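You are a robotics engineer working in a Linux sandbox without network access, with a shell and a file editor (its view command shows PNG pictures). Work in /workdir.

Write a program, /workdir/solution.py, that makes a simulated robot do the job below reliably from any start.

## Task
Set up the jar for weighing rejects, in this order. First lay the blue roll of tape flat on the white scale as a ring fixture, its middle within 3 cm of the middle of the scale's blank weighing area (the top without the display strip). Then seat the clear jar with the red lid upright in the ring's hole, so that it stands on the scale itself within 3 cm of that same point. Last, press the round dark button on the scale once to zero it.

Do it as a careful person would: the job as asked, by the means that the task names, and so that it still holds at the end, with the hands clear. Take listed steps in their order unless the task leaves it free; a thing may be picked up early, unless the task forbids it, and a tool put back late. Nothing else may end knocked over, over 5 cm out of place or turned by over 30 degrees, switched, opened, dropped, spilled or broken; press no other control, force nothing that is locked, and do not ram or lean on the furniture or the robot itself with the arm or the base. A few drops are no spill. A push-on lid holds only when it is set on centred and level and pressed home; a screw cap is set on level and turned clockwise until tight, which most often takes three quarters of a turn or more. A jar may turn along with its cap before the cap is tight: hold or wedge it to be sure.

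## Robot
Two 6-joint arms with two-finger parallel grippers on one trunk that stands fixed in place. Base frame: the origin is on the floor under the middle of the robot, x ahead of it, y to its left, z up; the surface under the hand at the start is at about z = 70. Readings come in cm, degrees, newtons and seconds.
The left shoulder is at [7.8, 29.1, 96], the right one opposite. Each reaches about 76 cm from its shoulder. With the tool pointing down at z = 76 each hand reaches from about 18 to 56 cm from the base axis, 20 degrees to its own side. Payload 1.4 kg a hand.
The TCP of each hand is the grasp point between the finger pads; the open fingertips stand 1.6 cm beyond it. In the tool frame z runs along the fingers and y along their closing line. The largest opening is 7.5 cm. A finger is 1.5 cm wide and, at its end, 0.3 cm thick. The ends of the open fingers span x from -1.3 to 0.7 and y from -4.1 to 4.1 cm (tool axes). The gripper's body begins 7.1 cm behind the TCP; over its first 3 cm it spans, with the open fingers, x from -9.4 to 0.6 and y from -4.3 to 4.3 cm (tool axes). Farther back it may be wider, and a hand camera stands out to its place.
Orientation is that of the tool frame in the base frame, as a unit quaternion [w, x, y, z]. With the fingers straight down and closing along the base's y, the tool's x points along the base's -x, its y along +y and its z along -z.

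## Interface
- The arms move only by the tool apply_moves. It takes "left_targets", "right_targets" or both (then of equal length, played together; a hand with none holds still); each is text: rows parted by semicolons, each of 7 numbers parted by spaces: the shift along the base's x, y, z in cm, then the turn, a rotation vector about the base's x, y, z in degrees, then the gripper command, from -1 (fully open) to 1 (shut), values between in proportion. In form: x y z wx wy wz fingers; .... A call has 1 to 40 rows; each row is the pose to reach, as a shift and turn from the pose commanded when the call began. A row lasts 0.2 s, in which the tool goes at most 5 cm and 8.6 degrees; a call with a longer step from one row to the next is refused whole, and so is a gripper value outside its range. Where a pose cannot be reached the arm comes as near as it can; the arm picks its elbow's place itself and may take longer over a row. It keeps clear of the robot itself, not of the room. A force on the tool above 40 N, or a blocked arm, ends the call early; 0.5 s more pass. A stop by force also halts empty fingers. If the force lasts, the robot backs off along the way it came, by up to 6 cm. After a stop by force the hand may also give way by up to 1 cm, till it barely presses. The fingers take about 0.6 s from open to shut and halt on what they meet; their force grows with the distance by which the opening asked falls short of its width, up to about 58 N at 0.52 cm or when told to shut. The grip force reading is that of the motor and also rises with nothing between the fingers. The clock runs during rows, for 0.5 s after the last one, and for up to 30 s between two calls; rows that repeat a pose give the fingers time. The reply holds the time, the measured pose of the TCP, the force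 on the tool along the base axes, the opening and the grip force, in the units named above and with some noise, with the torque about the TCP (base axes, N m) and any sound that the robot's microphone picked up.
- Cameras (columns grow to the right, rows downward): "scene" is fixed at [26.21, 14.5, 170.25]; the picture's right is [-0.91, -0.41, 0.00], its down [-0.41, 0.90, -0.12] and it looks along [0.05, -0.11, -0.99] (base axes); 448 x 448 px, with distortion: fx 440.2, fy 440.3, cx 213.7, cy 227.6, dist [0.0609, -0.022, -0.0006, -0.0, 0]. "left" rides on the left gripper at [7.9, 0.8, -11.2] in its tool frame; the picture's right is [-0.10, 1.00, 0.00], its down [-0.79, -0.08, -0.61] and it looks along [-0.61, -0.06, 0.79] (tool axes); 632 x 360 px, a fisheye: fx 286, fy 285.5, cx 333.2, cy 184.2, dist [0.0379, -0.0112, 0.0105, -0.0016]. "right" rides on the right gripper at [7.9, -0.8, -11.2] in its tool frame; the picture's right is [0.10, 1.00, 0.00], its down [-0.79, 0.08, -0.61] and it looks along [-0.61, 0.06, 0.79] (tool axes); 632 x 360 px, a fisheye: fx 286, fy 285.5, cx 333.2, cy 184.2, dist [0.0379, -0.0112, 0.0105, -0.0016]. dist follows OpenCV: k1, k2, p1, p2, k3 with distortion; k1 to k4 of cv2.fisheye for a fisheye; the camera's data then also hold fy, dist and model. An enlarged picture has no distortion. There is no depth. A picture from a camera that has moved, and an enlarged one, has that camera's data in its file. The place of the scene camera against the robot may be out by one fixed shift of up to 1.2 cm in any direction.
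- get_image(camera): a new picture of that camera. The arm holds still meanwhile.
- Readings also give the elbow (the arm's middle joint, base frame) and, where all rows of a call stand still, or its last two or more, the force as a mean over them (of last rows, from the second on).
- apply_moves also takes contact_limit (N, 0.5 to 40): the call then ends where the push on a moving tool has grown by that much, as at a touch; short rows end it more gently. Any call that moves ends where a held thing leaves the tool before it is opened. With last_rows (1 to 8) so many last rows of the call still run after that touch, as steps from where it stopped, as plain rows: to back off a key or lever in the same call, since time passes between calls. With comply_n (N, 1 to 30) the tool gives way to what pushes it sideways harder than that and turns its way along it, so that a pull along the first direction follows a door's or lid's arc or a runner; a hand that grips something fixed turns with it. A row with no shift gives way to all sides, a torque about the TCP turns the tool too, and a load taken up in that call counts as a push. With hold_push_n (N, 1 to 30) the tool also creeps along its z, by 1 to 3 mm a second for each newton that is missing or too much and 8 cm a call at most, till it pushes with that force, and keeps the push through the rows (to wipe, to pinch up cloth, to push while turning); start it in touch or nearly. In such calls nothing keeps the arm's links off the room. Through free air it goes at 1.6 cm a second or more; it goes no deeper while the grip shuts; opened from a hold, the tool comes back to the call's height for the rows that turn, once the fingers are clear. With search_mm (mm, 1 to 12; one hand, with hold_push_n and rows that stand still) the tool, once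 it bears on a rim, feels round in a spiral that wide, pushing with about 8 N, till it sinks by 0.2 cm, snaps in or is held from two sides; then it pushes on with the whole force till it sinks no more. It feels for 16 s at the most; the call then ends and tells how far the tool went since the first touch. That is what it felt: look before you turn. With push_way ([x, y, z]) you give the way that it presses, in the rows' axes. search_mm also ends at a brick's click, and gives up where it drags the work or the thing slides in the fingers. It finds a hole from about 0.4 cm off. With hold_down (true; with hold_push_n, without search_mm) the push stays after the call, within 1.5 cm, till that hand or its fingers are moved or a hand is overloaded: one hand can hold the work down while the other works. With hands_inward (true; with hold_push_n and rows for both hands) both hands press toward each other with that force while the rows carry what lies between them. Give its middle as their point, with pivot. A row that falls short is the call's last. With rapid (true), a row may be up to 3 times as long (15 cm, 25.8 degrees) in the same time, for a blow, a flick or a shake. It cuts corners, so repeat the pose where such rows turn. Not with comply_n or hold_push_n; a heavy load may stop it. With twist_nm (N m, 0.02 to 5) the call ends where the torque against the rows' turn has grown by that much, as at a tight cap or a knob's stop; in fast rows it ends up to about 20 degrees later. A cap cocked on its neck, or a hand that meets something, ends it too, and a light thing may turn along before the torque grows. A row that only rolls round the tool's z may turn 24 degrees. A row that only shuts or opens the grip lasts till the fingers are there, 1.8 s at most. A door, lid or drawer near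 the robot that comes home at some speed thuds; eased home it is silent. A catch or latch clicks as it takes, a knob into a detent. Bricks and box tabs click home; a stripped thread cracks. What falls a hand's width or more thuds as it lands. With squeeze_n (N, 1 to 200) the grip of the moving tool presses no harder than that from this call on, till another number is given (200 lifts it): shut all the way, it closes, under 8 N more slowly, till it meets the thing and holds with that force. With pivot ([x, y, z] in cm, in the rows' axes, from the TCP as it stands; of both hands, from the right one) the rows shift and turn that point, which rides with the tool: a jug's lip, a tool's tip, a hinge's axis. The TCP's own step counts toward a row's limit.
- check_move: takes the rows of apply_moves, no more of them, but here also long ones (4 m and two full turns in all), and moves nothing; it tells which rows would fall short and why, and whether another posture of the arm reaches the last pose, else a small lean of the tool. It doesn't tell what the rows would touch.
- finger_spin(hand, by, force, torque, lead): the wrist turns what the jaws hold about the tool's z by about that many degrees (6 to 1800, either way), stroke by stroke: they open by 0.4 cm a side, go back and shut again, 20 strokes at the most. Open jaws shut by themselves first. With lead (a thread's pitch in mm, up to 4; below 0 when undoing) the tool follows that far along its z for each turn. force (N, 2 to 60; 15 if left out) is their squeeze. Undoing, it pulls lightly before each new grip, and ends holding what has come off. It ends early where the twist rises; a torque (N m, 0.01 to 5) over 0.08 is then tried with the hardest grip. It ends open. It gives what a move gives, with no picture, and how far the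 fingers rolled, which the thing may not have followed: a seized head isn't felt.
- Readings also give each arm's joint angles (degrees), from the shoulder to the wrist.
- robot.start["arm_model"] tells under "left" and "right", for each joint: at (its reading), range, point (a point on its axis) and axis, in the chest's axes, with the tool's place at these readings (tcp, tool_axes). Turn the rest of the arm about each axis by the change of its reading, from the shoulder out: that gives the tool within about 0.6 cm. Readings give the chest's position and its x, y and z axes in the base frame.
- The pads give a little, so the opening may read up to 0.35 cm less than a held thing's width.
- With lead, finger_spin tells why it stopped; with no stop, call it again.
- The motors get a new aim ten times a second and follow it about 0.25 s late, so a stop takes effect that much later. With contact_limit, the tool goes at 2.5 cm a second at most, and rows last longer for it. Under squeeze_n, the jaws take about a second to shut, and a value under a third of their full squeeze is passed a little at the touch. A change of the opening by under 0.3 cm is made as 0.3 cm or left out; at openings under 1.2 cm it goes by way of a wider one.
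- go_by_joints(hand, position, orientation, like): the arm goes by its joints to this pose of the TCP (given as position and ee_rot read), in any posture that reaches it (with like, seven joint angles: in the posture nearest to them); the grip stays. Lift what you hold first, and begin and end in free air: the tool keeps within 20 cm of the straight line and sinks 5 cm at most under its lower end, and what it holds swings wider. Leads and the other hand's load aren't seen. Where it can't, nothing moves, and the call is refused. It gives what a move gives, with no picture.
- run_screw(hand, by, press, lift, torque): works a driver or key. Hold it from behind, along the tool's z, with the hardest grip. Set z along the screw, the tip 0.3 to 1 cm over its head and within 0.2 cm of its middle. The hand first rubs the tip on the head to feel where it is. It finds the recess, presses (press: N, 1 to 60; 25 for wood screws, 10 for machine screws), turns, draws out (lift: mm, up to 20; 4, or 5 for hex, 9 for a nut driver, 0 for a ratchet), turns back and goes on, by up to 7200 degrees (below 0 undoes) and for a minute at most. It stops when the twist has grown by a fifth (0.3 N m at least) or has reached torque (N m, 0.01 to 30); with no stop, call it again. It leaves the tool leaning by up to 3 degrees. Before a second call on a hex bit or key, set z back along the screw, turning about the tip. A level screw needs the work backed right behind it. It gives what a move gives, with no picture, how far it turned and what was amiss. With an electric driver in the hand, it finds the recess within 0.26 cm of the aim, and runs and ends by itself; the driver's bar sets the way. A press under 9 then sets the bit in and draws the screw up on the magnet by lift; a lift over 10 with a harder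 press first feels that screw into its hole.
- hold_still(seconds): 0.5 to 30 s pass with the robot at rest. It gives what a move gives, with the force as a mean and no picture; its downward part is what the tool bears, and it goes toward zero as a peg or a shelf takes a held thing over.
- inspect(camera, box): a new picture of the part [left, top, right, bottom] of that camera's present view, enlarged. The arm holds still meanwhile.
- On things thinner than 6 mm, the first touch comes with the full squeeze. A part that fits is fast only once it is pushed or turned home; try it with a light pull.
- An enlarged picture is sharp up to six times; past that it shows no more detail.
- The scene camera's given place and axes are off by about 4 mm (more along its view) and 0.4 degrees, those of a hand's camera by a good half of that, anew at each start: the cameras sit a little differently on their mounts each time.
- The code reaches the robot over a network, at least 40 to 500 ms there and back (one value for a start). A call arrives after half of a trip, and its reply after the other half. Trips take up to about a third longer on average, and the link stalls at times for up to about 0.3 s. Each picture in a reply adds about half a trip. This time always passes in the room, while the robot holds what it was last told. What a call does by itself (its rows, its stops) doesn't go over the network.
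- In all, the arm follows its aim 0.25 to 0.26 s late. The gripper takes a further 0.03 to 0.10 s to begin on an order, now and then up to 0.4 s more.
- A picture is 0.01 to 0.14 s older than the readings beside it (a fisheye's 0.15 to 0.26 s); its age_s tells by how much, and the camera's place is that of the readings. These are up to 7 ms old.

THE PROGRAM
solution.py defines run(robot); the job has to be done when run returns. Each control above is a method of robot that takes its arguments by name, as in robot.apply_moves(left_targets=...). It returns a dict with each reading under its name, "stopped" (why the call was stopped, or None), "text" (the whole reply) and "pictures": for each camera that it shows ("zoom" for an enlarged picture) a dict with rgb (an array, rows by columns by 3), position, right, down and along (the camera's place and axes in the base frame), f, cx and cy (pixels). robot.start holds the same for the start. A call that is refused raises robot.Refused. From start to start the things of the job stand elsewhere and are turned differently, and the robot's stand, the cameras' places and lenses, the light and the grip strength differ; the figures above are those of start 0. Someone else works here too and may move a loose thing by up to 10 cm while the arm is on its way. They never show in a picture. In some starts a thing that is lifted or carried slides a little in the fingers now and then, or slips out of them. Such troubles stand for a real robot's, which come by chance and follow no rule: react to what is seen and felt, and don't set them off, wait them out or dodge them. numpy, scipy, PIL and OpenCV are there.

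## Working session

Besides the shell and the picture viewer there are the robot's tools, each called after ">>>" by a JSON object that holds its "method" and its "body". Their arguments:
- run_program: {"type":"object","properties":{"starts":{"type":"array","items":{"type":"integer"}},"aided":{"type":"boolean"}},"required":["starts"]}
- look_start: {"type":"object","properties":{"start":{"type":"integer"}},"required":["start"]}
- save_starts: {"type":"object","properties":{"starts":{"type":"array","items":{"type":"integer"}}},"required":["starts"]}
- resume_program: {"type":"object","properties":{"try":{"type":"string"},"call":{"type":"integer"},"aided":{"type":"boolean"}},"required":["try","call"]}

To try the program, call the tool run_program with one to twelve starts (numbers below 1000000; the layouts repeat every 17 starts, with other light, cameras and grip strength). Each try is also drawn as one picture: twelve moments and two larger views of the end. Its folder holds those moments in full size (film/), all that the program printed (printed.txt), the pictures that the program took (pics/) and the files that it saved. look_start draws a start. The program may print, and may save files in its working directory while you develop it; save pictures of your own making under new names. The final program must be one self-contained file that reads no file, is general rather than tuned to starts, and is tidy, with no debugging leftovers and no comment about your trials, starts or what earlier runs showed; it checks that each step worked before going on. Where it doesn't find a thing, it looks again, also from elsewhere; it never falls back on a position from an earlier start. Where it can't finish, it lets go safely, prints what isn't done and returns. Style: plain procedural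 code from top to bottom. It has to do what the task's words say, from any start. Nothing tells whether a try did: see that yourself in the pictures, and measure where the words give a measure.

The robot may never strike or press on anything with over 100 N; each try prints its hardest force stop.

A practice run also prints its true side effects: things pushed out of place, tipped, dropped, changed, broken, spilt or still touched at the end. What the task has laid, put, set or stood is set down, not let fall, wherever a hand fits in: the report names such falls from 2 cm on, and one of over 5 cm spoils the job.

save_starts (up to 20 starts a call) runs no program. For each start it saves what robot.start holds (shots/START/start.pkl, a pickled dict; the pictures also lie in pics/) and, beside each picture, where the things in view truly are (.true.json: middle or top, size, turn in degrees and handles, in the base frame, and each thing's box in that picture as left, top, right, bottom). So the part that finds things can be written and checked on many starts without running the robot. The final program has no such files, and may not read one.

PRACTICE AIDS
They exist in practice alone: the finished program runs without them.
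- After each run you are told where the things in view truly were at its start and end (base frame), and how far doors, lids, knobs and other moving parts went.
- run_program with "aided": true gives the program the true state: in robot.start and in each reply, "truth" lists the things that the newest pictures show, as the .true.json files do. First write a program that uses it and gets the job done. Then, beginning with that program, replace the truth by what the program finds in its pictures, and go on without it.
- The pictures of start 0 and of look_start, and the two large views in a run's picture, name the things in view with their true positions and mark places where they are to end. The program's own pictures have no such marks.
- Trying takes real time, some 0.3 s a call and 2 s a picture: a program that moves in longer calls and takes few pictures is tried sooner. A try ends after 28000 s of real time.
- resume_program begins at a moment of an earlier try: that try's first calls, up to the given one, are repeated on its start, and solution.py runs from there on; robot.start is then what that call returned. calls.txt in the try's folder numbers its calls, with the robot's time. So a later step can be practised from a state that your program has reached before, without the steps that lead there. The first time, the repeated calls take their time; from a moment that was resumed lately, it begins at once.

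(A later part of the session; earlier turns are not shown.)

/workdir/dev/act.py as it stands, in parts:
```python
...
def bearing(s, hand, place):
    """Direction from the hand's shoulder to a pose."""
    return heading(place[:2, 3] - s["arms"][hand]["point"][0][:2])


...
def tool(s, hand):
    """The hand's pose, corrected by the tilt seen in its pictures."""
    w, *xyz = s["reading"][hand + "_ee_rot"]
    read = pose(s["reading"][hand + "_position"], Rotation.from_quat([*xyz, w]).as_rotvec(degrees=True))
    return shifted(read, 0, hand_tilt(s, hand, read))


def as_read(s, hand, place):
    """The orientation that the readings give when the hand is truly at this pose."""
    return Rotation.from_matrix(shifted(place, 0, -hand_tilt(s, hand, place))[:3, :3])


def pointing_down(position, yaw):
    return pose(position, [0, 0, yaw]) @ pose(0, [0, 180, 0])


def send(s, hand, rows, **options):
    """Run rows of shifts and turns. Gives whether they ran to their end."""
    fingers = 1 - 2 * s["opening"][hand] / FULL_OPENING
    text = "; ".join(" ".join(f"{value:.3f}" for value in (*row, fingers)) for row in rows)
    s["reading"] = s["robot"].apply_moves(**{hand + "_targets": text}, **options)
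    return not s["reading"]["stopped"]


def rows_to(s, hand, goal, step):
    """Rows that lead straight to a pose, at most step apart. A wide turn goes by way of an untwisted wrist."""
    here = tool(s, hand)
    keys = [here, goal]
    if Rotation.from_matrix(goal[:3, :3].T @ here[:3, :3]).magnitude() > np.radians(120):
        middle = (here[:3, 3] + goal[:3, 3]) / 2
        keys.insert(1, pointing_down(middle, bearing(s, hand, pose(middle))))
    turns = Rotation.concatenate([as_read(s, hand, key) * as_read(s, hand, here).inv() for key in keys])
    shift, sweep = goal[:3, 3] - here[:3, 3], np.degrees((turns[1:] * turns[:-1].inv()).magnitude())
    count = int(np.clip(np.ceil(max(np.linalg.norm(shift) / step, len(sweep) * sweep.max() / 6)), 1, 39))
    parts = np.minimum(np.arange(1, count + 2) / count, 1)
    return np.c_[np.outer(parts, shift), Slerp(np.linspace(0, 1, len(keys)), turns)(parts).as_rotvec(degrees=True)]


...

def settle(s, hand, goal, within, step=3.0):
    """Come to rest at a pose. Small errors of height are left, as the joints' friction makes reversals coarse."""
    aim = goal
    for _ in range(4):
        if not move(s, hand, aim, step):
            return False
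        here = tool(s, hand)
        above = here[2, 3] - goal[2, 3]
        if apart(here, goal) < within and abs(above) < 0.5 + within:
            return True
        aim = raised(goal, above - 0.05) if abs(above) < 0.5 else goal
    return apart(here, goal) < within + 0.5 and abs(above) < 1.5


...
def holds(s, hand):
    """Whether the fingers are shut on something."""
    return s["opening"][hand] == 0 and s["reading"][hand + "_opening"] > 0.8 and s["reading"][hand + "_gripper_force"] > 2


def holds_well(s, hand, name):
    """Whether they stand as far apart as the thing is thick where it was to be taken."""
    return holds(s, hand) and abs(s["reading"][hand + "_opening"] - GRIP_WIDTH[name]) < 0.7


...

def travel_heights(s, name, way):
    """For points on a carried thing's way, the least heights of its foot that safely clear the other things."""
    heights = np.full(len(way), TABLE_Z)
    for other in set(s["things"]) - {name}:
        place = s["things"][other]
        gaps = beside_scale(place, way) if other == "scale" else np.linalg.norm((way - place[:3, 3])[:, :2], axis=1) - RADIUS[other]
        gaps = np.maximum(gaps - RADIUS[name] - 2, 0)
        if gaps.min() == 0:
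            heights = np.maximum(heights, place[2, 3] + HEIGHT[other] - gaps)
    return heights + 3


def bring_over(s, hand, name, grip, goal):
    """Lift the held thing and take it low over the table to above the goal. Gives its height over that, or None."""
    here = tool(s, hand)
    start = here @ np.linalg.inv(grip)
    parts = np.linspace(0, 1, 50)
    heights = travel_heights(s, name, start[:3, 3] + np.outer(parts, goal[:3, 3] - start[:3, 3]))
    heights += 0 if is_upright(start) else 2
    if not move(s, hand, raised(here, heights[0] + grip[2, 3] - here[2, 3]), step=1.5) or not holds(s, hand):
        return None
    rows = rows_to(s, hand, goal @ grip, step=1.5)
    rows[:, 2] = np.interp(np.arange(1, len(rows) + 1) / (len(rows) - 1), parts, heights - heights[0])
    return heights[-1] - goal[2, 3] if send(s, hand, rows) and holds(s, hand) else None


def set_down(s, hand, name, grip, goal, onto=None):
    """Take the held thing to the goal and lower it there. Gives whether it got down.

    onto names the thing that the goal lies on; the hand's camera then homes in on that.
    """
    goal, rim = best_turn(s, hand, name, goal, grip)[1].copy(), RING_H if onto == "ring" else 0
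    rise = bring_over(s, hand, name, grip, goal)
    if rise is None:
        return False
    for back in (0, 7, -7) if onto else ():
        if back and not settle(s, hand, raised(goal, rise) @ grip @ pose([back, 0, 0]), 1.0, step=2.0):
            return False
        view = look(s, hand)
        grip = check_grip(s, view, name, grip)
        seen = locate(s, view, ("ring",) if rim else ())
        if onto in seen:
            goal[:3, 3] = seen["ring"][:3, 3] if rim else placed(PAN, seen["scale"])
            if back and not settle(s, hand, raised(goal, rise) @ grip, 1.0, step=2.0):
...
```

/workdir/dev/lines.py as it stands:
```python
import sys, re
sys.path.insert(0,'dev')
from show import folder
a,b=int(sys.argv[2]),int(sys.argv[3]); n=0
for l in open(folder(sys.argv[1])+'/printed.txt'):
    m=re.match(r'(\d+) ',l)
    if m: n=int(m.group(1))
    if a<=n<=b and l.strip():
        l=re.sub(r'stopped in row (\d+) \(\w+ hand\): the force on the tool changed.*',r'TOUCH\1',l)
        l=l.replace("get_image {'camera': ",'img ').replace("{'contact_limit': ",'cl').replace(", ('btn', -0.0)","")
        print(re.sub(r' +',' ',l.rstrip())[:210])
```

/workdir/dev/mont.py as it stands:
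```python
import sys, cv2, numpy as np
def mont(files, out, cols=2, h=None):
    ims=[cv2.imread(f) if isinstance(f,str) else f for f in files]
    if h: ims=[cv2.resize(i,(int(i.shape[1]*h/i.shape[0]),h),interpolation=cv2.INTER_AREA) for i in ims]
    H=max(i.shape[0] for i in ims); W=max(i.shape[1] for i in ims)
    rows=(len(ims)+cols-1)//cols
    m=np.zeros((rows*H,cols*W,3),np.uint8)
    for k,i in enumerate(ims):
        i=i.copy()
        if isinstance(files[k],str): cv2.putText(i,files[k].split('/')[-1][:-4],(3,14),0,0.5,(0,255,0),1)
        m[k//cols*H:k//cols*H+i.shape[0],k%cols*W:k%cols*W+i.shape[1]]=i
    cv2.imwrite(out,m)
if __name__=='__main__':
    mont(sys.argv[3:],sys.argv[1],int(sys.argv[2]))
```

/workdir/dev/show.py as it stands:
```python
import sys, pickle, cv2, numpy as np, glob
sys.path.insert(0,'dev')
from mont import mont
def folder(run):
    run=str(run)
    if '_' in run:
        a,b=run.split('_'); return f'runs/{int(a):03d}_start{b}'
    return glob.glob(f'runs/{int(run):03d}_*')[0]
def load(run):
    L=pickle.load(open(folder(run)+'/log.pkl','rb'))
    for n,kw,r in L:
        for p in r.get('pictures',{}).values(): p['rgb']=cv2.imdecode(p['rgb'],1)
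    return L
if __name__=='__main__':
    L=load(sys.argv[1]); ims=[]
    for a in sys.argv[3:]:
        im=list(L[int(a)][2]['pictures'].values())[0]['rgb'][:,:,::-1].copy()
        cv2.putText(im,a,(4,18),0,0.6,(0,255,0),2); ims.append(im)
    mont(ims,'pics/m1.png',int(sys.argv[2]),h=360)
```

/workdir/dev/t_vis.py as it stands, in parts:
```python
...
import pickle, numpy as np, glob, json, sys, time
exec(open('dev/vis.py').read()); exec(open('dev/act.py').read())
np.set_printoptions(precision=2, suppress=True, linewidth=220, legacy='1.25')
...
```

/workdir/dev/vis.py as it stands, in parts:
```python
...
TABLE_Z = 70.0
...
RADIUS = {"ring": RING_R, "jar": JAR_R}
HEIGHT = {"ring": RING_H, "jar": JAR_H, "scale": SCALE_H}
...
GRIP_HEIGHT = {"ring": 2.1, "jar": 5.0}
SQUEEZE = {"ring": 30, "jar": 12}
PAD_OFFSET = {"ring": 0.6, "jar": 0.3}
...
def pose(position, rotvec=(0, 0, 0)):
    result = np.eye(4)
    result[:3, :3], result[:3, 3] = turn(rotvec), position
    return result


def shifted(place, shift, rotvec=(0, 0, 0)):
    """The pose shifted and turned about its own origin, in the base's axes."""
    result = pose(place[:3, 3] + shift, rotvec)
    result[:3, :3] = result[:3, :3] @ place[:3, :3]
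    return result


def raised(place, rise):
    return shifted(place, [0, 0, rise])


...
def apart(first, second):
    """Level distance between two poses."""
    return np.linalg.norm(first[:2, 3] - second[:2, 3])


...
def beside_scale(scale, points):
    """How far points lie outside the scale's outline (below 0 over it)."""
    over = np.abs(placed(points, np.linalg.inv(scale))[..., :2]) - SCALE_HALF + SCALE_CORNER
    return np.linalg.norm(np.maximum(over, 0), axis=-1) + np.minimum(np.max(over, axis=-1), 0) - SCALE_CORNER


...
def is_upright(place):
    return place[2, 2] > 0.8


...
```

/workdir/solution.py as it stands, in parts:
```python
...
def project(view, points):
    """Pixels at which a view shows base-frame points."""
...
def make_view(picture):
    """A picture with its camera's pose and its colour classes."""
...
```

```bash
cd /workdir; python - <<'E'
p='dev/vis.py'; t=open(p).read()
t=t.replace('SQUEEZE = {"ring": 30, "jar": 12}','SQUEEZE = {"ring": 30, "jar": 15}')
open(p,'w').write(t)
p='dev/act.py'; t=open(p).read()
a=t.index('def rows_to('); b=t.index('def settle(')
t=t[:a]+'''def way_to(s, hand, goal, step, turn_step):
    """Poses on the straight way to the goal, at most these steps apart. A wide turn passes an untwisted wrist."""
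    here = tool(s, hand)
    keys, shift = [here, goal], goal[:3, 3] - here[:3, 3]
    if Rotation.from_matrix(goal[:3, :3].T @ here[:3, :3]).magnitude() > np.radians(120):
        keys.insert(1, pointing_down(0, bearing(s, hand, shifted(here, shift / 2))))
    turns = Rotation.from_matrix([key[:3, :3] for key in keys])
    sweep = np.degrees((turns[1:] * turns[:-1].inv()).magnitude())
    count = int(np.clip(np.ceil(max(np.linalg.norm(shift) / step, len(sweep) * sweep.max() / turn_step)), 1, 39))
    parts = np.arange(1, count + 1) / count
    spins = Slerp(np.linspace(0, 1, len(keys)), turns)(parts).as_rotvec(degrees=True)
    return [pose(here[:3, 3] + part * shift, spin) for part, spin in zip(parts, spins)]


def move(s, hand, goal, step=3.0):
    """One straight move, at most step a row."""
    here = tool(s, hand)
    undo = as_read(s, hand, here).inv()
    return send(s, hand, [np.r_[stop[:3, 3] - here[:3, 3], (as_read(s, hand, stop) * undo).as_rotvec(degrees=True)]
                          for stop in way_to(s, hand, goal, step, 6) + [goal]])


'''+t[b:]
a=t.index('def bring_over('); b=t.index('def set_down(')
t=t[:a]+'''def bring_over(s, hand, name, grip, goal):
    """Lift the held thing and take it low to above the goal, in short legs. False once it shifts in the fingers."""
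    width, stops = s["reading"][hand + "_opening"], [tool(s, hand), *way_to(s, hand, goal @ grip, 9, 60)]
    places = np.array([stop @ np.linalg.inv(grip) for stop in stops])
    heights = travel_heights(s, name, places[:, :3, 3]) + grip[2, 3] + (0 if is_upright(places[0]) else 2)
    for stop, height in zip(stops, heights):
        if not move(s, hand, raised(stop, height - stop[2, 3]), step=1.5) or s["reading"][hand + "_opening"] < width - 0.3:
            return False
    return holds(s, hand)


'''+t[b:]
t=t.replace('''    rise = bring_over(s, hand, name, grip, goal)
    if rise is None:
        return False
''','''    if not bring_over(s, hand, name, grip, goal):
        return False
    rise = rim + 3
''')
a=t.index('def travel_heights('); b=t.index('def bring_over(')
t=t[:a]+'''def travel_heights(s, name, stops):
    """For the stops on a carried thing's way, the least heights of its foot that safely clear the other things."""
    heights, way = np.full(len(stops), TABLE_Z), np.linspace(stops[:-1], stops[1:], 10)
    for other in set(s["things"]) - {name}:
        place = s["things"][other]
        if other == "scale":
            gaps = beside_scale(place, way)
        else:
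            gaps = np.linalg.norm(way[..., :2] - place[:2, 3], axis=-1) - RADIUS[other]
        near = np.flatnonzero(gaps.min(axis=0) < RADIUS[name] + 1.5)
        ends = np.r_[near, near + 1]
        heights[ends] = np.maximum(heights[ends], place[2, 3] + HEIGHT[other])
    return heights + 3


'''+t[b:]
t=t.replace('GRIP_WIDTH[name]) < 0.7','GRIP_WIDTH[name]) < 0.6')
open(p,'w').write(t)
E
cat dev/vis.py dev/act.py dev/wrap.py > solution.py
```

```text
(no output)
```

```bash
cd /workdir; python - <<'E'
p='dev/act.py'; t=open(p).read()
a=t.index('def travel_heights('); b=t.index('def bring_over(')
t=t[:a]+'''def travel_heights(s, name, way):
    """For points on a carried thing's way, heights of its foot that ramp safely over the things that it passes."""
    heights = np.full(len(way), TABLE_Z)
    for other in set(s["things"]) - {name}:
        place = s["things"][other]
        if other == "scale":
            gaps = beside_scale(place, way)
        else:
            gaps = np.linalg.norm(way[:, :2] - place[:2, 3], axis=1) - RADIUS[other]
        gaps = np.maximum(gaps - RADIUS[name] - 2, 0)
        if gaps.min() == 0:
            heights = np.maximum(heights, place[2, 3] + HEIGHT[other] - 0.6 * gaps)
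    return heights + 3


'''+t[b:]
t=t.replace('way_to(s, hand, goal @ grip, 9, 60)','way_to(s, hand, goal @ grip, 8, 60)')
open(p,'w').write(t)
E
cat dev/vis.py dev/act.py dev/wrap.py > solution.py; python -c "import solution"
```

```text
(no output)
```

>>> {"method": "run_program", "body": {"starts": [31,32,33,34,35,36,37,38,39,40], "aided": true}}

```text
start 31: the program ran to its end; ended at 102 s after 92 calls; force stops 0; side effects: none; picture: runs/015_start31/film.png
truly, at the start (base frame, cm): masking tape middle [39.2, -24.5, 71.2], turned 127.0 degrees; kitchen scale pan top [41.8, 7.0, 71.8], turned -90.0 degrees; reject jar middle [43.2, 35.2, 74.4], turned 100.0 degrees; kitchen scale tare button middle [31.4, 1.5, 71.9], slid to -0.0 (shut 0.0, open 0.2); kitchen scale middle [40.0, 7.0, 70.9], turned -90.0 degrees; jar lid middle [43.2, 35.2, 78.4], turned 100.0 degrees; green parts tray middle [61.5, -26.0, 71.7], turned 84.0 degrees; rubber stamp middle [58.0, 27.0, 73.4], turned -95.0 degrees; cord lock button middle [70.1, -11.2, 70.8], slid to -0.0 (shut 0.0, open 0.3); finished cord lock middle [70.9, -7.2, 70.8], turned -132.0 degrees; finished cord lock middle [70.7, -11.0, 70.8], turned 109.0 degrees; finished cord lock middle [70.8, -14.9, 70.8], turned -167.0 degrees; cord lock button middle [71.3, -7.7, 70.8], slid to -0.0 (shut 0.0, open 0.3); cord lock button middle [71.0, -15.5, 70.8], slid to -0.0 (shut 0.0, open 0.3); desk lamp middle [62.5, 36.6, 92.8], turned 20.0 degrees
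truly, at the end (base frame, cm): masking tape middle [41.8, 7.6, 73.0], turned 126.0 degrees; kitchen scale pan top [41.8, 7.0, 71.8], turned -90.0 degrees; reject jar middle [41.5, 7.7, 76.2], turned 70.0 degrees; kitchen scale tare button middle [31.4, 1.5, 71.9], slid to -0.0 (shut 0.0, open 0.2); jar lid middle [41.5, 7.7, 80.2], turned 70.0 degrees; desk lamp middle [62.5, 36.6, 92.8], turned 20.0 degrees; kitchen scale middle [40.0, 7.0, 70.9], turned -90.0 degrees; rubber stamp middle [58.0, 27.0, 73.4], turned -95.0 degrees; green parts tray middle [61.5, -26.0, 71.7], turned 84.0 degrees; white parts tray middle [60.5, -45.0, 71.5], turned 93.0 degrees; desk lamp switch middle [64.4, 44.9, 72.2], slid to -0.0 (shut 0.0, open 0.2)
truly, parts that move: kitchen scale tare button slides from 0 (shut) to 2 (open) mm: -0 at the start, -0 to 2 on the way, -0 at the end; cord lock button slides from 0 (shut) to 3 (open) mm: -0 at the start, -0 to -0 on the way, -0 at the end; desk lamp switch slides from 0 (shut) to 2 (open) mm: -0 at the start, -0 to -0 on the way, -0 at the end

start 32: the program ran to its end; ended at 163 s after 100 calls; force stops 0; side effects: none; picture: runs/015_start32/film.png
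truly, at the start (base frame, cm): masking tape middle [31.0, -30.3, 71.2], turned -98.0 degrees; kitchen scale pan top [41.8, -3.0, 71.8], turned -90.0 degrees; reject jar middle [27.1, 22.2, 74.4], turned 151.0 degrees; kitchen scale tare button middle [31.4, -8.5, 71.9], slid to -0.0 (shut 0.0, open 0.2); jar lid middle [27.1, 22.2, 78.4], turned 151.0 degrees; kitchen scale middle [40.0, -3.0, 70.9], turned -90.0 degrees; rubber stamp middle [58.0, 17.0, 73.4], turned -95.0 degrees; desk lamp middle [62.5, 26.6, 92.8], turned 20.0 degrees
truly, at the end (base frame, cm): masking tape middle [42.0, -2.7, 73.0], turned -69.0 degrees; kitchen scale pan top [41.8, -3.0, 71.8], turned -90.0 degrees; reject jar middle [41.9, -2.7, 76.2], turned -166.0 degrees; kitchen scale tare button middle [31.4, -8.5, 71.9], slid to -0.0 (shut 0.0, open 0.2); desk lamp middle [62.5, 26.6, 92.8], turned 20.0 degrees; jar lid middle [41.9, -2.7, 80.2], turned -166.0 degrees; rubber stamp middle [58.0, 17.0, 73.4], turned -95.0 degrees; green parts tray middle [61.5, -36.0, 71.7], turned 84.0 degrees; kitchen scale middle [40.0, -3.0, 70.9], turned -90.0 degrees; desk lamp switch middle [64.4, 34.9, 72.2], slid to -0.0 (shut 0.0, open 0.2); white parts tray middle [60.5, -55.0, 71.5], turned 93.0 degrees
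truly, parts that move: kitchen scale tare button slides from 0 (shut) to 2 (open) mm: -0 at the start, -0 to 2 on the way, -0 at the end; desk lamp switch slides from 0 (shut) to 2 (open) mm: -0 at the start, -0 to -0 on the way, -0 at the end; cord lock button slides from 0 (shut) to 3 (open) mm: -0 at the start, -0 to -0 on the way, -0 at the end

start 33: the program ran to its end; ended at 102 s after 87 calls; force stops 0; side effects: none; picture: runs/015_start33/film.png
truly, at the start (base frame, cm): masking tape middle [32.2, -29.0, 71.2], turned -48.0 degrees; kitchen scale pan top [41.8, 2.0, 71.8], turned -90.0 degrees; reject jar middle [31.8, 18.5, 74.4], turned -78.0 degrees; kitchen scale tare button middle [31.4, -3.5, 71.9], slid to -0.0 (shut 0.0, open 0.2); jar lid middle [31.8, 18.5, 78.4], turned -78.0 degrees; kitchen scale middle [40.0, 2.0, 70.9], turned -90.0 degrees; rubber stamp middle [58.0, 22.0, 73.4], turned -95.0 degrees; desk lamp middle [62.5, 31.6, 92.8], turned 20.0 degrees
truly, at the end (base frame, cm): masking tape middle [41.9, 2.3, 73.0], turned -2.0 degrees; kitchen scale pan top [41.8, 2.0, 71.8], turned -90.0 degrees; reject jar middle [41.9, 2.2, 76.2], turned -93.0 degrees; kitchen scale tare button middle [31.4, -3.5, 71.9], slid to -0.0 (shut 0.0, open 0.2); desk lamp middle [62.5, 31.6, 92.8], turned 20.0 degrees; jar lid middle [41.9, 2.2, 80.2], turned -93.0 degrees; rubber stamp middle [58.0, 22.0, 73.4], turned -95.0 degrees; green parts tray middle [61.5, -31.0, 71.7], turned 84.0 degrees; kitchen scale middle [40.0, 2.0, 70.9], turned -90.0 degrees; desk lamp switch middle [64.4, 39.9, 72.2], slid to -0.0 (shut 0.0, open 0.2); white parts tray middle [60.5, -50.0, 71.5], turned 93.0 degrees
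truly, parts that move: kitchen scale tare button slides from 0 (shut) to 2 (open) mm: -0 at the start, -0 to 2 on the way, -0 at the end; desk lamp switch slides from 0 (shut) to 2 (open) mm: -0 at the start, -0 to -0 on the way, -0 at the end

start 34: the program ran to its end; ended at 145 s after 96 calls; force stops 0; side effects: none; picture: runs/015_start34/film.png
truly, at the start (base frame, cm): masking tape middle [35.5, -23.3, 71.2], turned 160.0 degrees; kitchen scale pan top [46.8, 2.0, 71.8], turned -90.0 degrees; reject jar middle [45.7, 36.7, 74.4], turned -119.0 degrees; kitchen scale tare button middle [36.4, -3.5, 71.9], slid to -0.0 (shut 0.0, open 0.2); jar lid middle [45.7, 36.7, 78.4], turned -119.0 degrees; kitchen scale middle [45.0, 2.0, 70.9], turned -90.0 degrees; rubber stamp middle [63.0, 22.0, 73.4], turned -95.0 degrees; desk lamp middle [67.5, 31.6, 92.8], turned 20.0 degrees
truly, at the end (base frame, cm): masking tape middle [47.1, 2.3, 73.0], turned -170.0 degrees; kitchen scale pan top [46.8, 2.0, 71.8], turned -90.0 degrees; reject jar middle [47.5, 2.1, 76.2], turned -164.0 degrees; kitchen scale tare button middle [36.4, -3.5, 71.9], slid to -0.0 (shut 0.0, open 0.2); jar lid middle [47.5, 2.1, 80.2], turned -164.0 degrees; desk lamp middle [67.5, 31.6, 92.8], turned 20.0 degrees; rubber stamp middle [63.0, 22.0, 73.4], turned -95.0 degrees; kitchen scale middle [45.0, 2.0, 70.9], turned -90.0 degrees; green parts tray middle [66.5, -31.0, 71.7], turned 84.0 degrees
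truly, parts that move: kitchen scale tare button slides from 0 (shut) to 2 (open) mm: -0 at the start, -0 to 2 on the way, -0 at the end; cord lock button slides from 0 (shut) to 3 (open) mm: -0 at the start, -0 to -0 on the way, -0 at the end; desk lamp switch slides from 0 (shut) to 2 (open) mm: -0 at the start, -0 to -0 on the way, -0 at the end

start 35: the program ran to its end; ended at 116 s after 93 calls; force stops 0; side effects: none; picture: runs/015_start35/film.png
truly, at the start (base frame, cm): masking tape middle [42.9, -37.7, 71.2], turned -173.0 degrees; kitchen scale pan top [41.8, -3.0, 71.8], turned -90.0 degrees; reject jar middle [33.0, 11.0, 74.4], turned -62.0 degrees; kitchen scale tare button middle [31.4, -8.5, 71.9], slid to -0.0 (shut 0.0, open 0.2); jar lid middle [33.0, 11.0, 78.4], turned -62.0 degrees; kitchen scale middle [40.0, -3.0, 70.9], turned -90.0 degrees; green parts tray middle [61.5, -36.0, 71.7], turned 84.0 degrees; cord lock button middle [70.1, -21.2, 70.8], slid to -0.0 (shut 0.0, open 0.3); finished cord lock middle [70.8, -24.9, 70.8], turned -167.0 degrees; cord lock button middle [71.0, -25.5, 70.8], slid to -0.0 (shut 0.0, open 0.3); rubber stamp middle [58.0, 17.0, 73.4], turned -95.0 degrees; finished cord lock middle [70.7, -21.0, 70.8], turned 109.0 degrees; white parts tray middle [60.5, -55.0, 71.5], turned 93.0 degrees; finished cord lock middle [70.9, -17.2, 70.8], turned -132.0 degrees; cord lock button middle [71.3, -17.7, 70.8], slid to -0.0 (shut 0.0, open 0.3); blue parts tray middle [73.0, -21.0, 71.7], turned 94.0 degrees
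truly, at the end (base frame, cm): masking tape middle [41.6, -2.9, 73.0], turned -126.0 degrees; kitchen scale pan top [41.8, -3.0, 71.8], turned -90.0 degrees; reject jar middle [41.6, -3.0, 76.2], turned -77.0 degrees; kitchen scale tare button middle [31.4, -8.5, 71.9], slid to -0.0 (shut 0.0, open 0.2); desk lamp middle [62.5, 26.6, 92.8], turned 20.0 degrees; jar lid middle [41.6, -3.0, 80.2], turned -77.0 degrees; rubber stamp middle [58.0, 17.0, 73.4], turned -95.0 degrees; kitchen scale middle [40.0, -3.0, 70.9], turned -90.0 degrees; green parts tray middle [61.5, -36.0, 71.7], turned 84.0 degrees; desk lamp switch middle [64.4, 34.9, 72.2], slid to -0.0 (shut 0.0, open 0.2); white parts tray middle [60.5, -55.0, 71.5], turned 93.0 degrees
truly, parts that move: kitchen scale tare button slides from 0 (shut) to 2 (open) mm: -0 at the start, -0 to 2 on the way, -0 at the end; cord lock button slides from 0 (shut) to 3 (open) mm: -0 at the start, -0 to -0 on the way, -0 at the end; desk lamp switch slides from 0 (shut) to 2 (open) mm: -0 at the start, -0 to -0 on the way, -0 at the end

start 36: the program ran to its end; ended at 83 s after 83 calls; force stops 0; side effects: pick jar tipped; picture: runs/015_start36/film.png
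truly, at the start (base frame, cm): masking tape middle [33.0, -21.9, 71.2], turned 0.0 degrees; kitchen scale pan top [41.8, 2.0, 71.8], turned -90.0 degrees; reject jar middle [32.8, 30.2, 74.4], turned -146.0 degrees; kitchen scale tare button middle [31.4, -3.5, 71.9], slid to -0.0 (shut 0.0, open 0.2); jar lid middle [32.8, 30.2, 78.4], turned -146.0 degrees; kitchen scale middle [40.0, 2.0, 70.9], turned -90.0 degrees; rubber stamp middle [58.0, 22.0, 73.4], turned -95.0 degrees; green parts tray middle [61.5, -31.0, 71.7], turned 84.0 degrees; desk lamp middle [62.5, 31.6, 92.8], turned 20.0 degrees
truly, at the end (base frame, cm): masking tape middle [42.1, 2.4, 73.0], turned 15.0 degrees; kitchen scale pan top [41.8, 2.0, 71.8], turned -90.0 degrees; reject jar middle [40.9, 25.2, 73.2], turned -125.0 degrees; kitchen scale tare button middle [31.4, -3.5, 71.9], slid to -0.0 (shut 0.0, open 0.2); jar lid middle [44.2, 22.9, 73.2], turned -125.0 degrees; desk lamp middle [62.5, 31.6, 92.8], turned 20.0 degrees; rubber stamp middle [58.0, 22.0, 73.4], turned -95.0 degrees; green parts tray middle [61.5, -31.0, 71.7], turned 84.0 degrees; kitchen scale middle [40.0, 2.0, 70.9], turned -90.0 degrees; desk lamp switch middle [64.4, 39.9, 72.2], slid to -0.0 (shut 0.0, open 0.2); white parts tray middle [60.5, -50.0, 71.5], turned 93.0 degrees
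truly, parts that move: kitchen scale tare button slides from 0 (shut) to 2 (open) mm: -0 at the start, -0 to -0 on the way, -0 at the end; desk lamp switch slides from 0 (shut) to 2 (open) mm: -0 at the start, -0 to -0 on the way, -0 at the end

start 37: the program ran to its end; ended at 124 s after 89 calls; force stops 0; side effects: none; picture: runs/015_start37/film.png
truly, at the start (base frame, cm): masking tape middle [47.1, -19.7, 71.2], turned -45.0 degrees; kitchen scale pan top [46.8, 7.0, 71.8], turned -90.0 degrees; reject jar middle [44.1, 29.4, 74.4], turned 178.0 degrees; kitchen scale tare button middle [36.4, 1.5, 71.9], slid to -0.0 (shut 0.0, open 0.2); jar lid middle [44.1, 29.4, 78.4], turned 178.0 degrees; kitchen scale middle [45.0, 7.0, 70.9], turned -90.0 degrees; white parts tray middle [65.5, -45.0, 71.5], turned 93.0 degrees; rubber stamp middle [63.0, 27.0, 73.4], turned -95.0 degrees; desk lamp middle [67.5, 36.6, 92.8], turned 20.0 degrees
truly, at the end (base frame, cm): masking tape middle [46.8, 7.4, 73.0], turned -13.0 degrees; kitchen scale pan top [46.8, 7.0, 71.8], turned -90.0 degrees; reject jar middle [46.7, 7.4, 76.2], turned 148.0 degrees; kitchen scale tare button middle [36.4, 1.5, 71.9], slid to -0.0 (shut 0.0, open 0.2); jar lid middle [46.7, 7.4, 80.2], turned 148.0 degrees; kitchen scale middle [45.0, 7.0, 70.9], turned -90.0 degrees; desk lamp middle [67.5, 36.6, 92.8], turned 20.0 degrees; rubber stamp middle [63.0, 27.0, 73.4], turned -95.0 degrees; green parts tray middle [66.5, -26.0, 71.7], turned 84.0 degrees; white parts tray middle [65.5, -45.0, 71.5], turned 93.0 degrees
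truly, parts that move: kitchen scale tare button slides from 0 (shut) to 2 (open) mm: -0 at the start, -0 to 2 on the way, -0 at the end; desk lamp switch slides from 0 (shut) to 2 (open) mm: -0 at the start, -0 to -0 on the way, -0 at the end

start 38: the program ran to its end; ended at 90 s after 80 calls; force stops 0; side effects: pick jar tipped; picture: runs/015_start38/film.png
truly, at the start (base frame, cm): masking tape middle [35.0, -25.9, 71.2], turned 148.0 degrees; kitchen scale pan top [46.8, 2.0, 71.8], turned -90.0 degrees; reject jar middle [33.3, 26.7, 74.4], turned -70.0 degrees; kitchen scale tare button middle [36.4, -3.5, 71.9], slid to -0.0 (shut 0.0, open 0.2); jar lid middle [33.3, 26.7, 78.4], turned -71.0 degrees; kitchen scale middle [45.0, 2.0, 70.9], turned -90.0 degrees; rubber stamp middle [63.0, 22.0, 73.4], turned -95.0 degrees; desk lamp middle [67.5, 31.6, 92.8], turned 20.0 degrees; green parts tray middle [66.5, -31.0, 71.7], turned 84.0 degrees; cord lock button middle [75.1, -16.2, 70.8], slid to -0.0 (shut 0.0, open 0.3)
truly, at the end (base frame, cm): masking tape middle [46.9, 1.9, 73.0], turned 177.0 degrees; kitchen scale pan top [46.8, 2.0, 71.8], turned -90.0 degrees; reject jar middle [42.1, 20.9, 73.2], turned -77.0 degrees; kitchen scale tare button middle [36.4, -3.5, 71.9], slid to -0.0 (shut 0.0, open 0.2); jar lid middle [45.9, 21.9, 73.2], turned -77.0 degrees; kitchen scale middle [45.0, 2.0, 70.9], turned -90.0 degrees; rubber stamp middle [63.0, 22.0, 73.4], turned -95.0 degrees; desk lamp middle [67.5, 31.6, 92.8], turned 20.0 degrees; green parts tray middle [66.5, -31.0, 71.7], turned 84.0 degrees
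truly, parts that move: kitchen scale tare button slides from 0 (shut) to 2 (open) mm: -0 at the start, -0 to -0 on the way, -0 at the end; cord lock button slides from 0 (shut) to 3 (open) mm: -0 at the start, -0 to -0 on the way, -0 at the end; desk lamp switch slides from 0 (shut) to 2 (open) mm: -0 at the start, -0 to -0 on the way, -0 at the end

start 39: the program ran to its end; ended at 107 s after 101 calls; force stops 0; side effects: none; picture: runs/015_start39/film.png
truly, at the start (base frame, cm): masking tape middle [34.3, -31.6, 71.2], turned 151.0 degrees; kitchen scale pan top [46.8, 2.0, 71.8], turned -90.0 degrees; reject jar middle [30.7, 25.3, 74.4], turned 100.0 degrees; kitchen scale tare button middle [36.4, -3.5, 71.9], slid to -0.0 (shut 0.0, open 0.2); jar lid middle [30.7, 25.3, 78.4], turned 100.0 degrees; kitchen scale middle [45.0, 2.0, 70.9], turned -90.0 degrees; rubber stamp middle [63.0, 22.0, 73.4], turned -95.0 degrees; desk lamp middle [67.5, 31.6, 92.8], turned 20.0 degrees
truly, at the end (base frame, cm): masking tape middle [46.7, 2.2, 73.0], turned 151.0 degrees; kitchen scale pan top [46.8, 2.0, 71.8], turned -90.0 degrees; reject jar middle [46.7, 2.0, 76.2], turned 130.0 degrees; kitchen scale tare button middle [36.4, -3.5, 71.9], slid to -0.0 (shut 0.0, open 0.2); jar lid middle [46.7, 2.0, 80.2], turned 130.0 degrees; desk lamp middle [67.5, 31.6, 92.8], turned 20.0 degrees; rubber stamp middle [63.0, 22.0, 73.4], turned -95.0 degrees; kitchen scale middle [45.0, 2.0, 70.9], turned -90.0 degrees; green parts tray middle [66.5, -31.0, 71.7], turned 84.0 degrees
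truly, parts that move: kitchen scale tare button slides from 0 (shut) to 2 (open) mm: -0 at the start, -0 to 2 on the way, -0 at the end; desk lamp switch slides from 0 (shut) to 2 (open) mm: -0 at the start, -0 to -0 on the way, -0 at the end

start 40: the program ran to its end; ended at 114 s after 100 calls; force stops 0; side effects: none; picture: runs/015_start40/film.png
truly, at the start (base frame, cm): masking tape middle [36.8, -25.7, 71.2], turned -102.0 degrees; kitchen scale pan top [41.8, 2.0, 71.8], turned -90.0 degrees; reject jar middle [34.8, 17.0, 74.4], turned 143.0 degrees; kitchen scale tare button middle [31.4, -3.5, 71.9], slid to -0.0 (shut 0.0, open 0.2); jar lid middle [34.8, 17.0, 78.4], turned 143.0 degrees; kitchen scale middle [40.0, 2.0, 70.9], turned -90.0 degrees; rubber stamp middle [58.0, 22.0, 73.4], turned -95.0 degrees; desk lamp middle [62.5, 31.6, 92.8], turned 20.0 degrees; green parts tray middle [61.5, -31.0, 71.7], turned 84.0 degrees
truly, at the end (base frame, cm): masking tape middle [41.8, 2.2, 73.0], turned -71.0 degrees; kitchen scale pan top [41.8, 2.0, 71.8], turned -90.0 degrees; reject jar middle [41.4, 2.3, 76.2], turned 127.0 degrees; kitchen scale tare button middle [31.4, -3.5, 71.9], slid to -0.0 (shut 0.0, open 0.2); desk lamp middle [62.5, 31.6, 92.8], turned 20.0 degrees; jar lid middle [41.4, 2.3, 80.2], turned 127.0 degrees; rubber stamp middle [58.0, 22.0, 73.4], turned -95.0 degrees; green parts tray middle [61.5, -31.0, 71.7], turned 84.0 degrees; kitchen scale middle [40.0, 2.0, 70.9], turned -90.0 degrees; desk lamp switch middle [64.4, 40.0, 72.2], slid to -0.0 (shut 0.0, open 0.2); white parts tray middle [60.5, -50.0, 71.5], turned 93.0 degrees
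truly, parts that move: kitchen scale tare button slides from 0 (shut) to 2 (open) mm: -0 at the start, -0 to 2 on the way, -0 at the end; desk lamp switch slides from 0 (shut) to 2 (open) mm: -0 at the start, -0 to -0 on the way, -0 at the end; cord lock button slides from 0 (shut) to 3 (open) mm: -0 at the start, -0 to -0 on the way, -0 at the end
```

```bash
cd /workdir; python dev/summ.py 15 | cut -c1-420
```

```text
015_start31 93 calls 100s 0.6@73.0 0.8@76.2 d0.3 Done. 80 click
015_start32 101 calls 155s 0.4@73.0 0.3@76.2 d0.1 Done. 8 MOVED tape [2.6 5.6 0.1] tilt 0 | 9 MOVED tape [ 0.3  0.6 -0.1] tilt 0 | 88 click
015_start33 88 calls 99s 0.3@73.0 0.2@76.2 d0.1 Done. 29 let tape [ 0.1  0.  -0.6] tilt 0 | 75 click
015_start34 97 calls 139s 0.4@73.0 0.7@76.2 d0.4 Done. 57 held up [ 0.38 -0.32  2.37] | 84 click
015_start35 94 calls 113s 0.2@73.0 0.2@76.2 d0.1 Done. 81 click
015_start36 84 calls 70s 0.5@73.0 23.2@73.2 d22.8 Not done: the jar is not seated in the ring; the scale is not zeroed. 8 MOVED tape [1.6 6.9 0.1] tilt 0 | 9 MOVED tape [ 0.3  1.4 -0.1] tilt 0 | 29 held tape tilt 4 | 57 STOP the held thing left the tool;  | 57 let  jar [ 9.2 -5.7 -3.3] tilt 101 | 58 MOVED  jar [-0.5  0.6 -0.4] tilt 90
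015_start37 90 calls 118s 0.4@73.0 0.4@76.2 d0.1 Done. 77 click
015_start38 81 calls 89s 0.1@73.0 19.5@73.2 d19.6 Not done: could not find the jar; the scale is not zeroed. 8 MOVED tape [ 1.  -6.1  0. ] tilt 0 | 63 STOP the held thing left the tool;  | 63 let  jar [ 2.2 -5.5 -3.6] tilt 4 | 65 MOVED  jar [-0.5  0.3  4.4] tilt 4 | 66 MOVED  jar [ 7.6  6.7 -3.9] tilt 128 | 66 STOP the held thing left the tool;  | 67 MOVED  jar [-4.4 -1.1 -1.8] tilt 90
015_start39 102 calls 105s 0.2@73.0 0.1@76.2 d0.2 Done. 8 MOVED tape [2.3 5.7 0. ] tilt 0 | 10 MOVED tape [1.3 3.1 0. ] tilt 0 | 73 let  jar [ 0.1  0.  -0.5] tilt 0 | 89 click
015_start40 101 calls 111s 0.2@73.0 0.5@76.2 d0.4 Done. 58 held up [ 0.46 -0.33  2.08] | 63 held up [ 0.38 -0.39  2.37] | 88 click
```

```bash
cd /workdir; c(){ python dev/lines.py $1 $2 $3 | sed "s/('tape', [^)]*), //; s/'scale': (([^)]*)[^)]*), //; s/F \[[^]]*\]//; s/'ring': (([^)]*)[^)]*)//" | grep -v "$4" | cut -c1-150; echo; }; c 15_36 53 64 'weak\|scene\|right'; c 15_38 60 66 'weak\|scene\|right\|left'; c 15_38 67 99 'scene\|right\|img\| t[0-9]'; c 15_34 53 62 'weak\|scene\|right\|left'
```

```text
53 t60.7 l 6 by [-0.09 -0.01 -2.94 -0.2 0.19 0. -1. ] -> [32.46 30.34 74.97]  op 7.5 0.1
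 * before grip [0.05 0.07 0.05]
54 t63.0 l 4 by [0. 0. 0. 0. 0. 0. 1.] {'squeeze_n': 15} -> [32.45 30.34 74.96]  op 6.31 14.6
55 img 'left'} [(' jar', [32.8, 30.2, 74.4], 0)]
 * held jar 5.236572248956349
56 t64.6 l 4 by [0. 0. 3.28 0. 0. 0. 1. ] -> [31.86 30.35 77.49]  op 6.31 15.3
57 t66.9 l 7 by [ 3.29 -7.09 0.75 -0.03 -1.34 -11.39 1. ] -> [35.47 23.37 78.79]  op 5.14 0.1 stopped in row 7 (left hand): the held thing left the to
58 t68.5 l 5 by [0. 0. 7.21 0. 0. 0. 1. ] -> [35.24 23.47 85.74]  op 2.46 0.1
59 t70.2 l 5 by [-4.24 8.53 9.26 0.02 0.83 11.38 -1. ] -> [31.34 31.72 95.22]  op 7.5 0.1
61 img 'left'} [(' jar', [40.9, 25.2, 73.2], 90)]
 * lying? [44.71 22.66 72.95] -37 1.015 0.303
 * lying? [44.71 22.66 72.95] 143 1.015 0.007
 * left [-1.78 0.48 0. ] {}
 * lying? [42.5 23.79 72.95] 145 0.17 0.009
 * lying? [42.5 23.79 72.95] 325 0.17 0.292
 * plan jar 500.0 None
64 img 'left'} [(' jar', [40.9, 25.2, 73.2], 90)]
 * lying? [44.73 22.61 72.92] -37 1.061 0.305
 * lying? [44.73 22.61 72.92] 143 1.061 0.019
 * left [-1.77 0.53 0. ] {}

 * held jar 5.107948325446673
61 t69.1 l 4 by [0. 0. 3.25 0. 0. 0. 1. ] -> [32.23 27.15 77.43]  op 6.36 14.6
62 t71.1 l 7 by [ 4.2 -6.45 0.68 -0.08 -1.53 -3.66 1. ] -> [36.73 20.6 78.6 ]  op 6.3 12.3
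65 t74.7 l 5 by [0. 0. 5.19 0. 0. 0. 1. ] -> [39.79 14.61 84.34]  op 5.22 13.8

 * weak jar [44.5 19.7 70. ] [43.42 19.56 69.68] 0.24
 * lying? [46.67 22.42 72.31] 221 1.538 0.017
 * lying? [46.67 22.42 72.31] 401 1.538 0.015
 * left [-1.38 -0.91 0. ] {}
 * weak jar [45.1 12.8 70. ] [43.78 14.48 69.76] 0.07
 * lying? [49.09 21.43 72.87] 2 0.95 0.33
 * lying? [49.09 21.43 72.87] 182 0.95 0.008
 * weak jar [44.5 19.7 70. ] [43.42 19.54 69.68] 0.24
 * weak jar [41.8 24.8 70. ] [40.49 24.21 69.77] 0.23
 * lying? [46.05 20.98 72.98] 14 0.796 0.347
 * lying? [46.05 20.98 72.98] 194 0.796 0.005
 * lying? [67.08 51.15 72.55] 77 0.882 0.027
 * lying? [67.08 51.15 72.55] 257 0.882 0.011
 * left [-1.75 -0.74 0. ] {}
 * lying? [49.98 21.48 72.78] -3 1.082 0.283
 * lying? [49.98 21.48 72.78] 177 1.082 0.004
 * weak jar [44.5 19.7 70. ] [43.42 19.53 69.68] 0.2
 * weak jar [43. 20.6 70. ] [42.54 20.78 69.79] 0.23
 * lying? [46.24 21.72 73.1 ] 11 0.388 0.386
 * lying? [46.24 21.72 73.1 ] 191 0.388 0.006
 * left [-1.23 -0.79 0. ] {}
 * weak jar [46. 17. 70.] [44.09 15.62 70.13] 0.15
 * lying? [48.12 21.7 73.05] 185 0.445 0.004
 * lying? [48.12 21.7 73.05] 365 0.445 0.376
Not done: could not find the jar; the scale is not zeroed.

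 * held jar 4.556433754961942
54 t86.1 l 2 by [-0.78 0.79 -2. -0.58 0.41 -0.08 1. ] -> [46.82 2.57 80.13]  op 6.16 15.9
 * held jar 4.506433754961944
56 t88.4 l 2 by [ 0.31 0.28 -0.54 -1.37 -0.86 -0.04 1. ] -> [47. 2.75 79.1 ]  op 6.16 15.7
57 t90.3 l 5 by [ 0.13 0.1 -1.91 -0.03 -0.47 0.5 1. ] -> [47.51 2.53 78.56]  op 6.16 15.9
 * held up [ 0.38 -0.32 2.37]
58 t91.6 l 2 by [-0.38 0.32 1.93 1.04 1.15 0.24 1. ] -> [46.57 3.29 78.91]  op 6.16 15.7
59 t93.1 l 2 by [ 0.56 -0.44 1.58 -1.09 -1.51 0.16 1. ] -> [47.09 2.94 80.25]  op 6.16 15.6
 * held jar 4.506433754961946
61 t95.2 l 2 by [ 0.15 -0.07 -0.66 -0.25 -0.24 -0.01 1. ] -> [47.5 2.66 80.31]  op 6.16 15.8
62 t96.4 l 2 by [-0.26 0.21 -0.72 0.39 0.78 -0.09 1. ] -> [47.45 2.7 80.16]  op 6.16 15.6
```

```bash
cd /workdir; python - <<'E'
import sys; sys.path.insert(0,'dev'); sys.path.insert(0,'.')
from show import load
import solution as S, numpy as np, cv2
out=[]
for run,idx in (('15_36',(61,62)),('15_38',(69,74,79,80))):
    L=load(run)
    for i in idx:
        while L[i][0]!='get_image' or L[i][1]['camera']=='scene': i+=1
        v=S.make_view(L[i][2]['pictures'][L[i][1]['camera']])
        t=[t for t in L[i][2]['truth'] if t['name']=='jar lid'][0]
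        c=S.project(v,np.array(t['centre']))[0].astype(int); x,y=np.clip(c,[55,55],[576,304])
        im=v['rgb'][:,:,::-1].copy(); m=im.copy(); m[cv2.morphologyEx(v["red"], cv2.MORPH_OPEN, np.ones((3, 3)))>0]=(0,255,0)
        out.append(cv2.resize(np.vstack([im[y-55:y+55,x-55:x+55],m[y-55:y+55,x-55:x+55]]),None,fx=2,fy=2))
cv2.imwrite('pics/m1.png',np.hstack(out))
E
```

```text
(no output)
```

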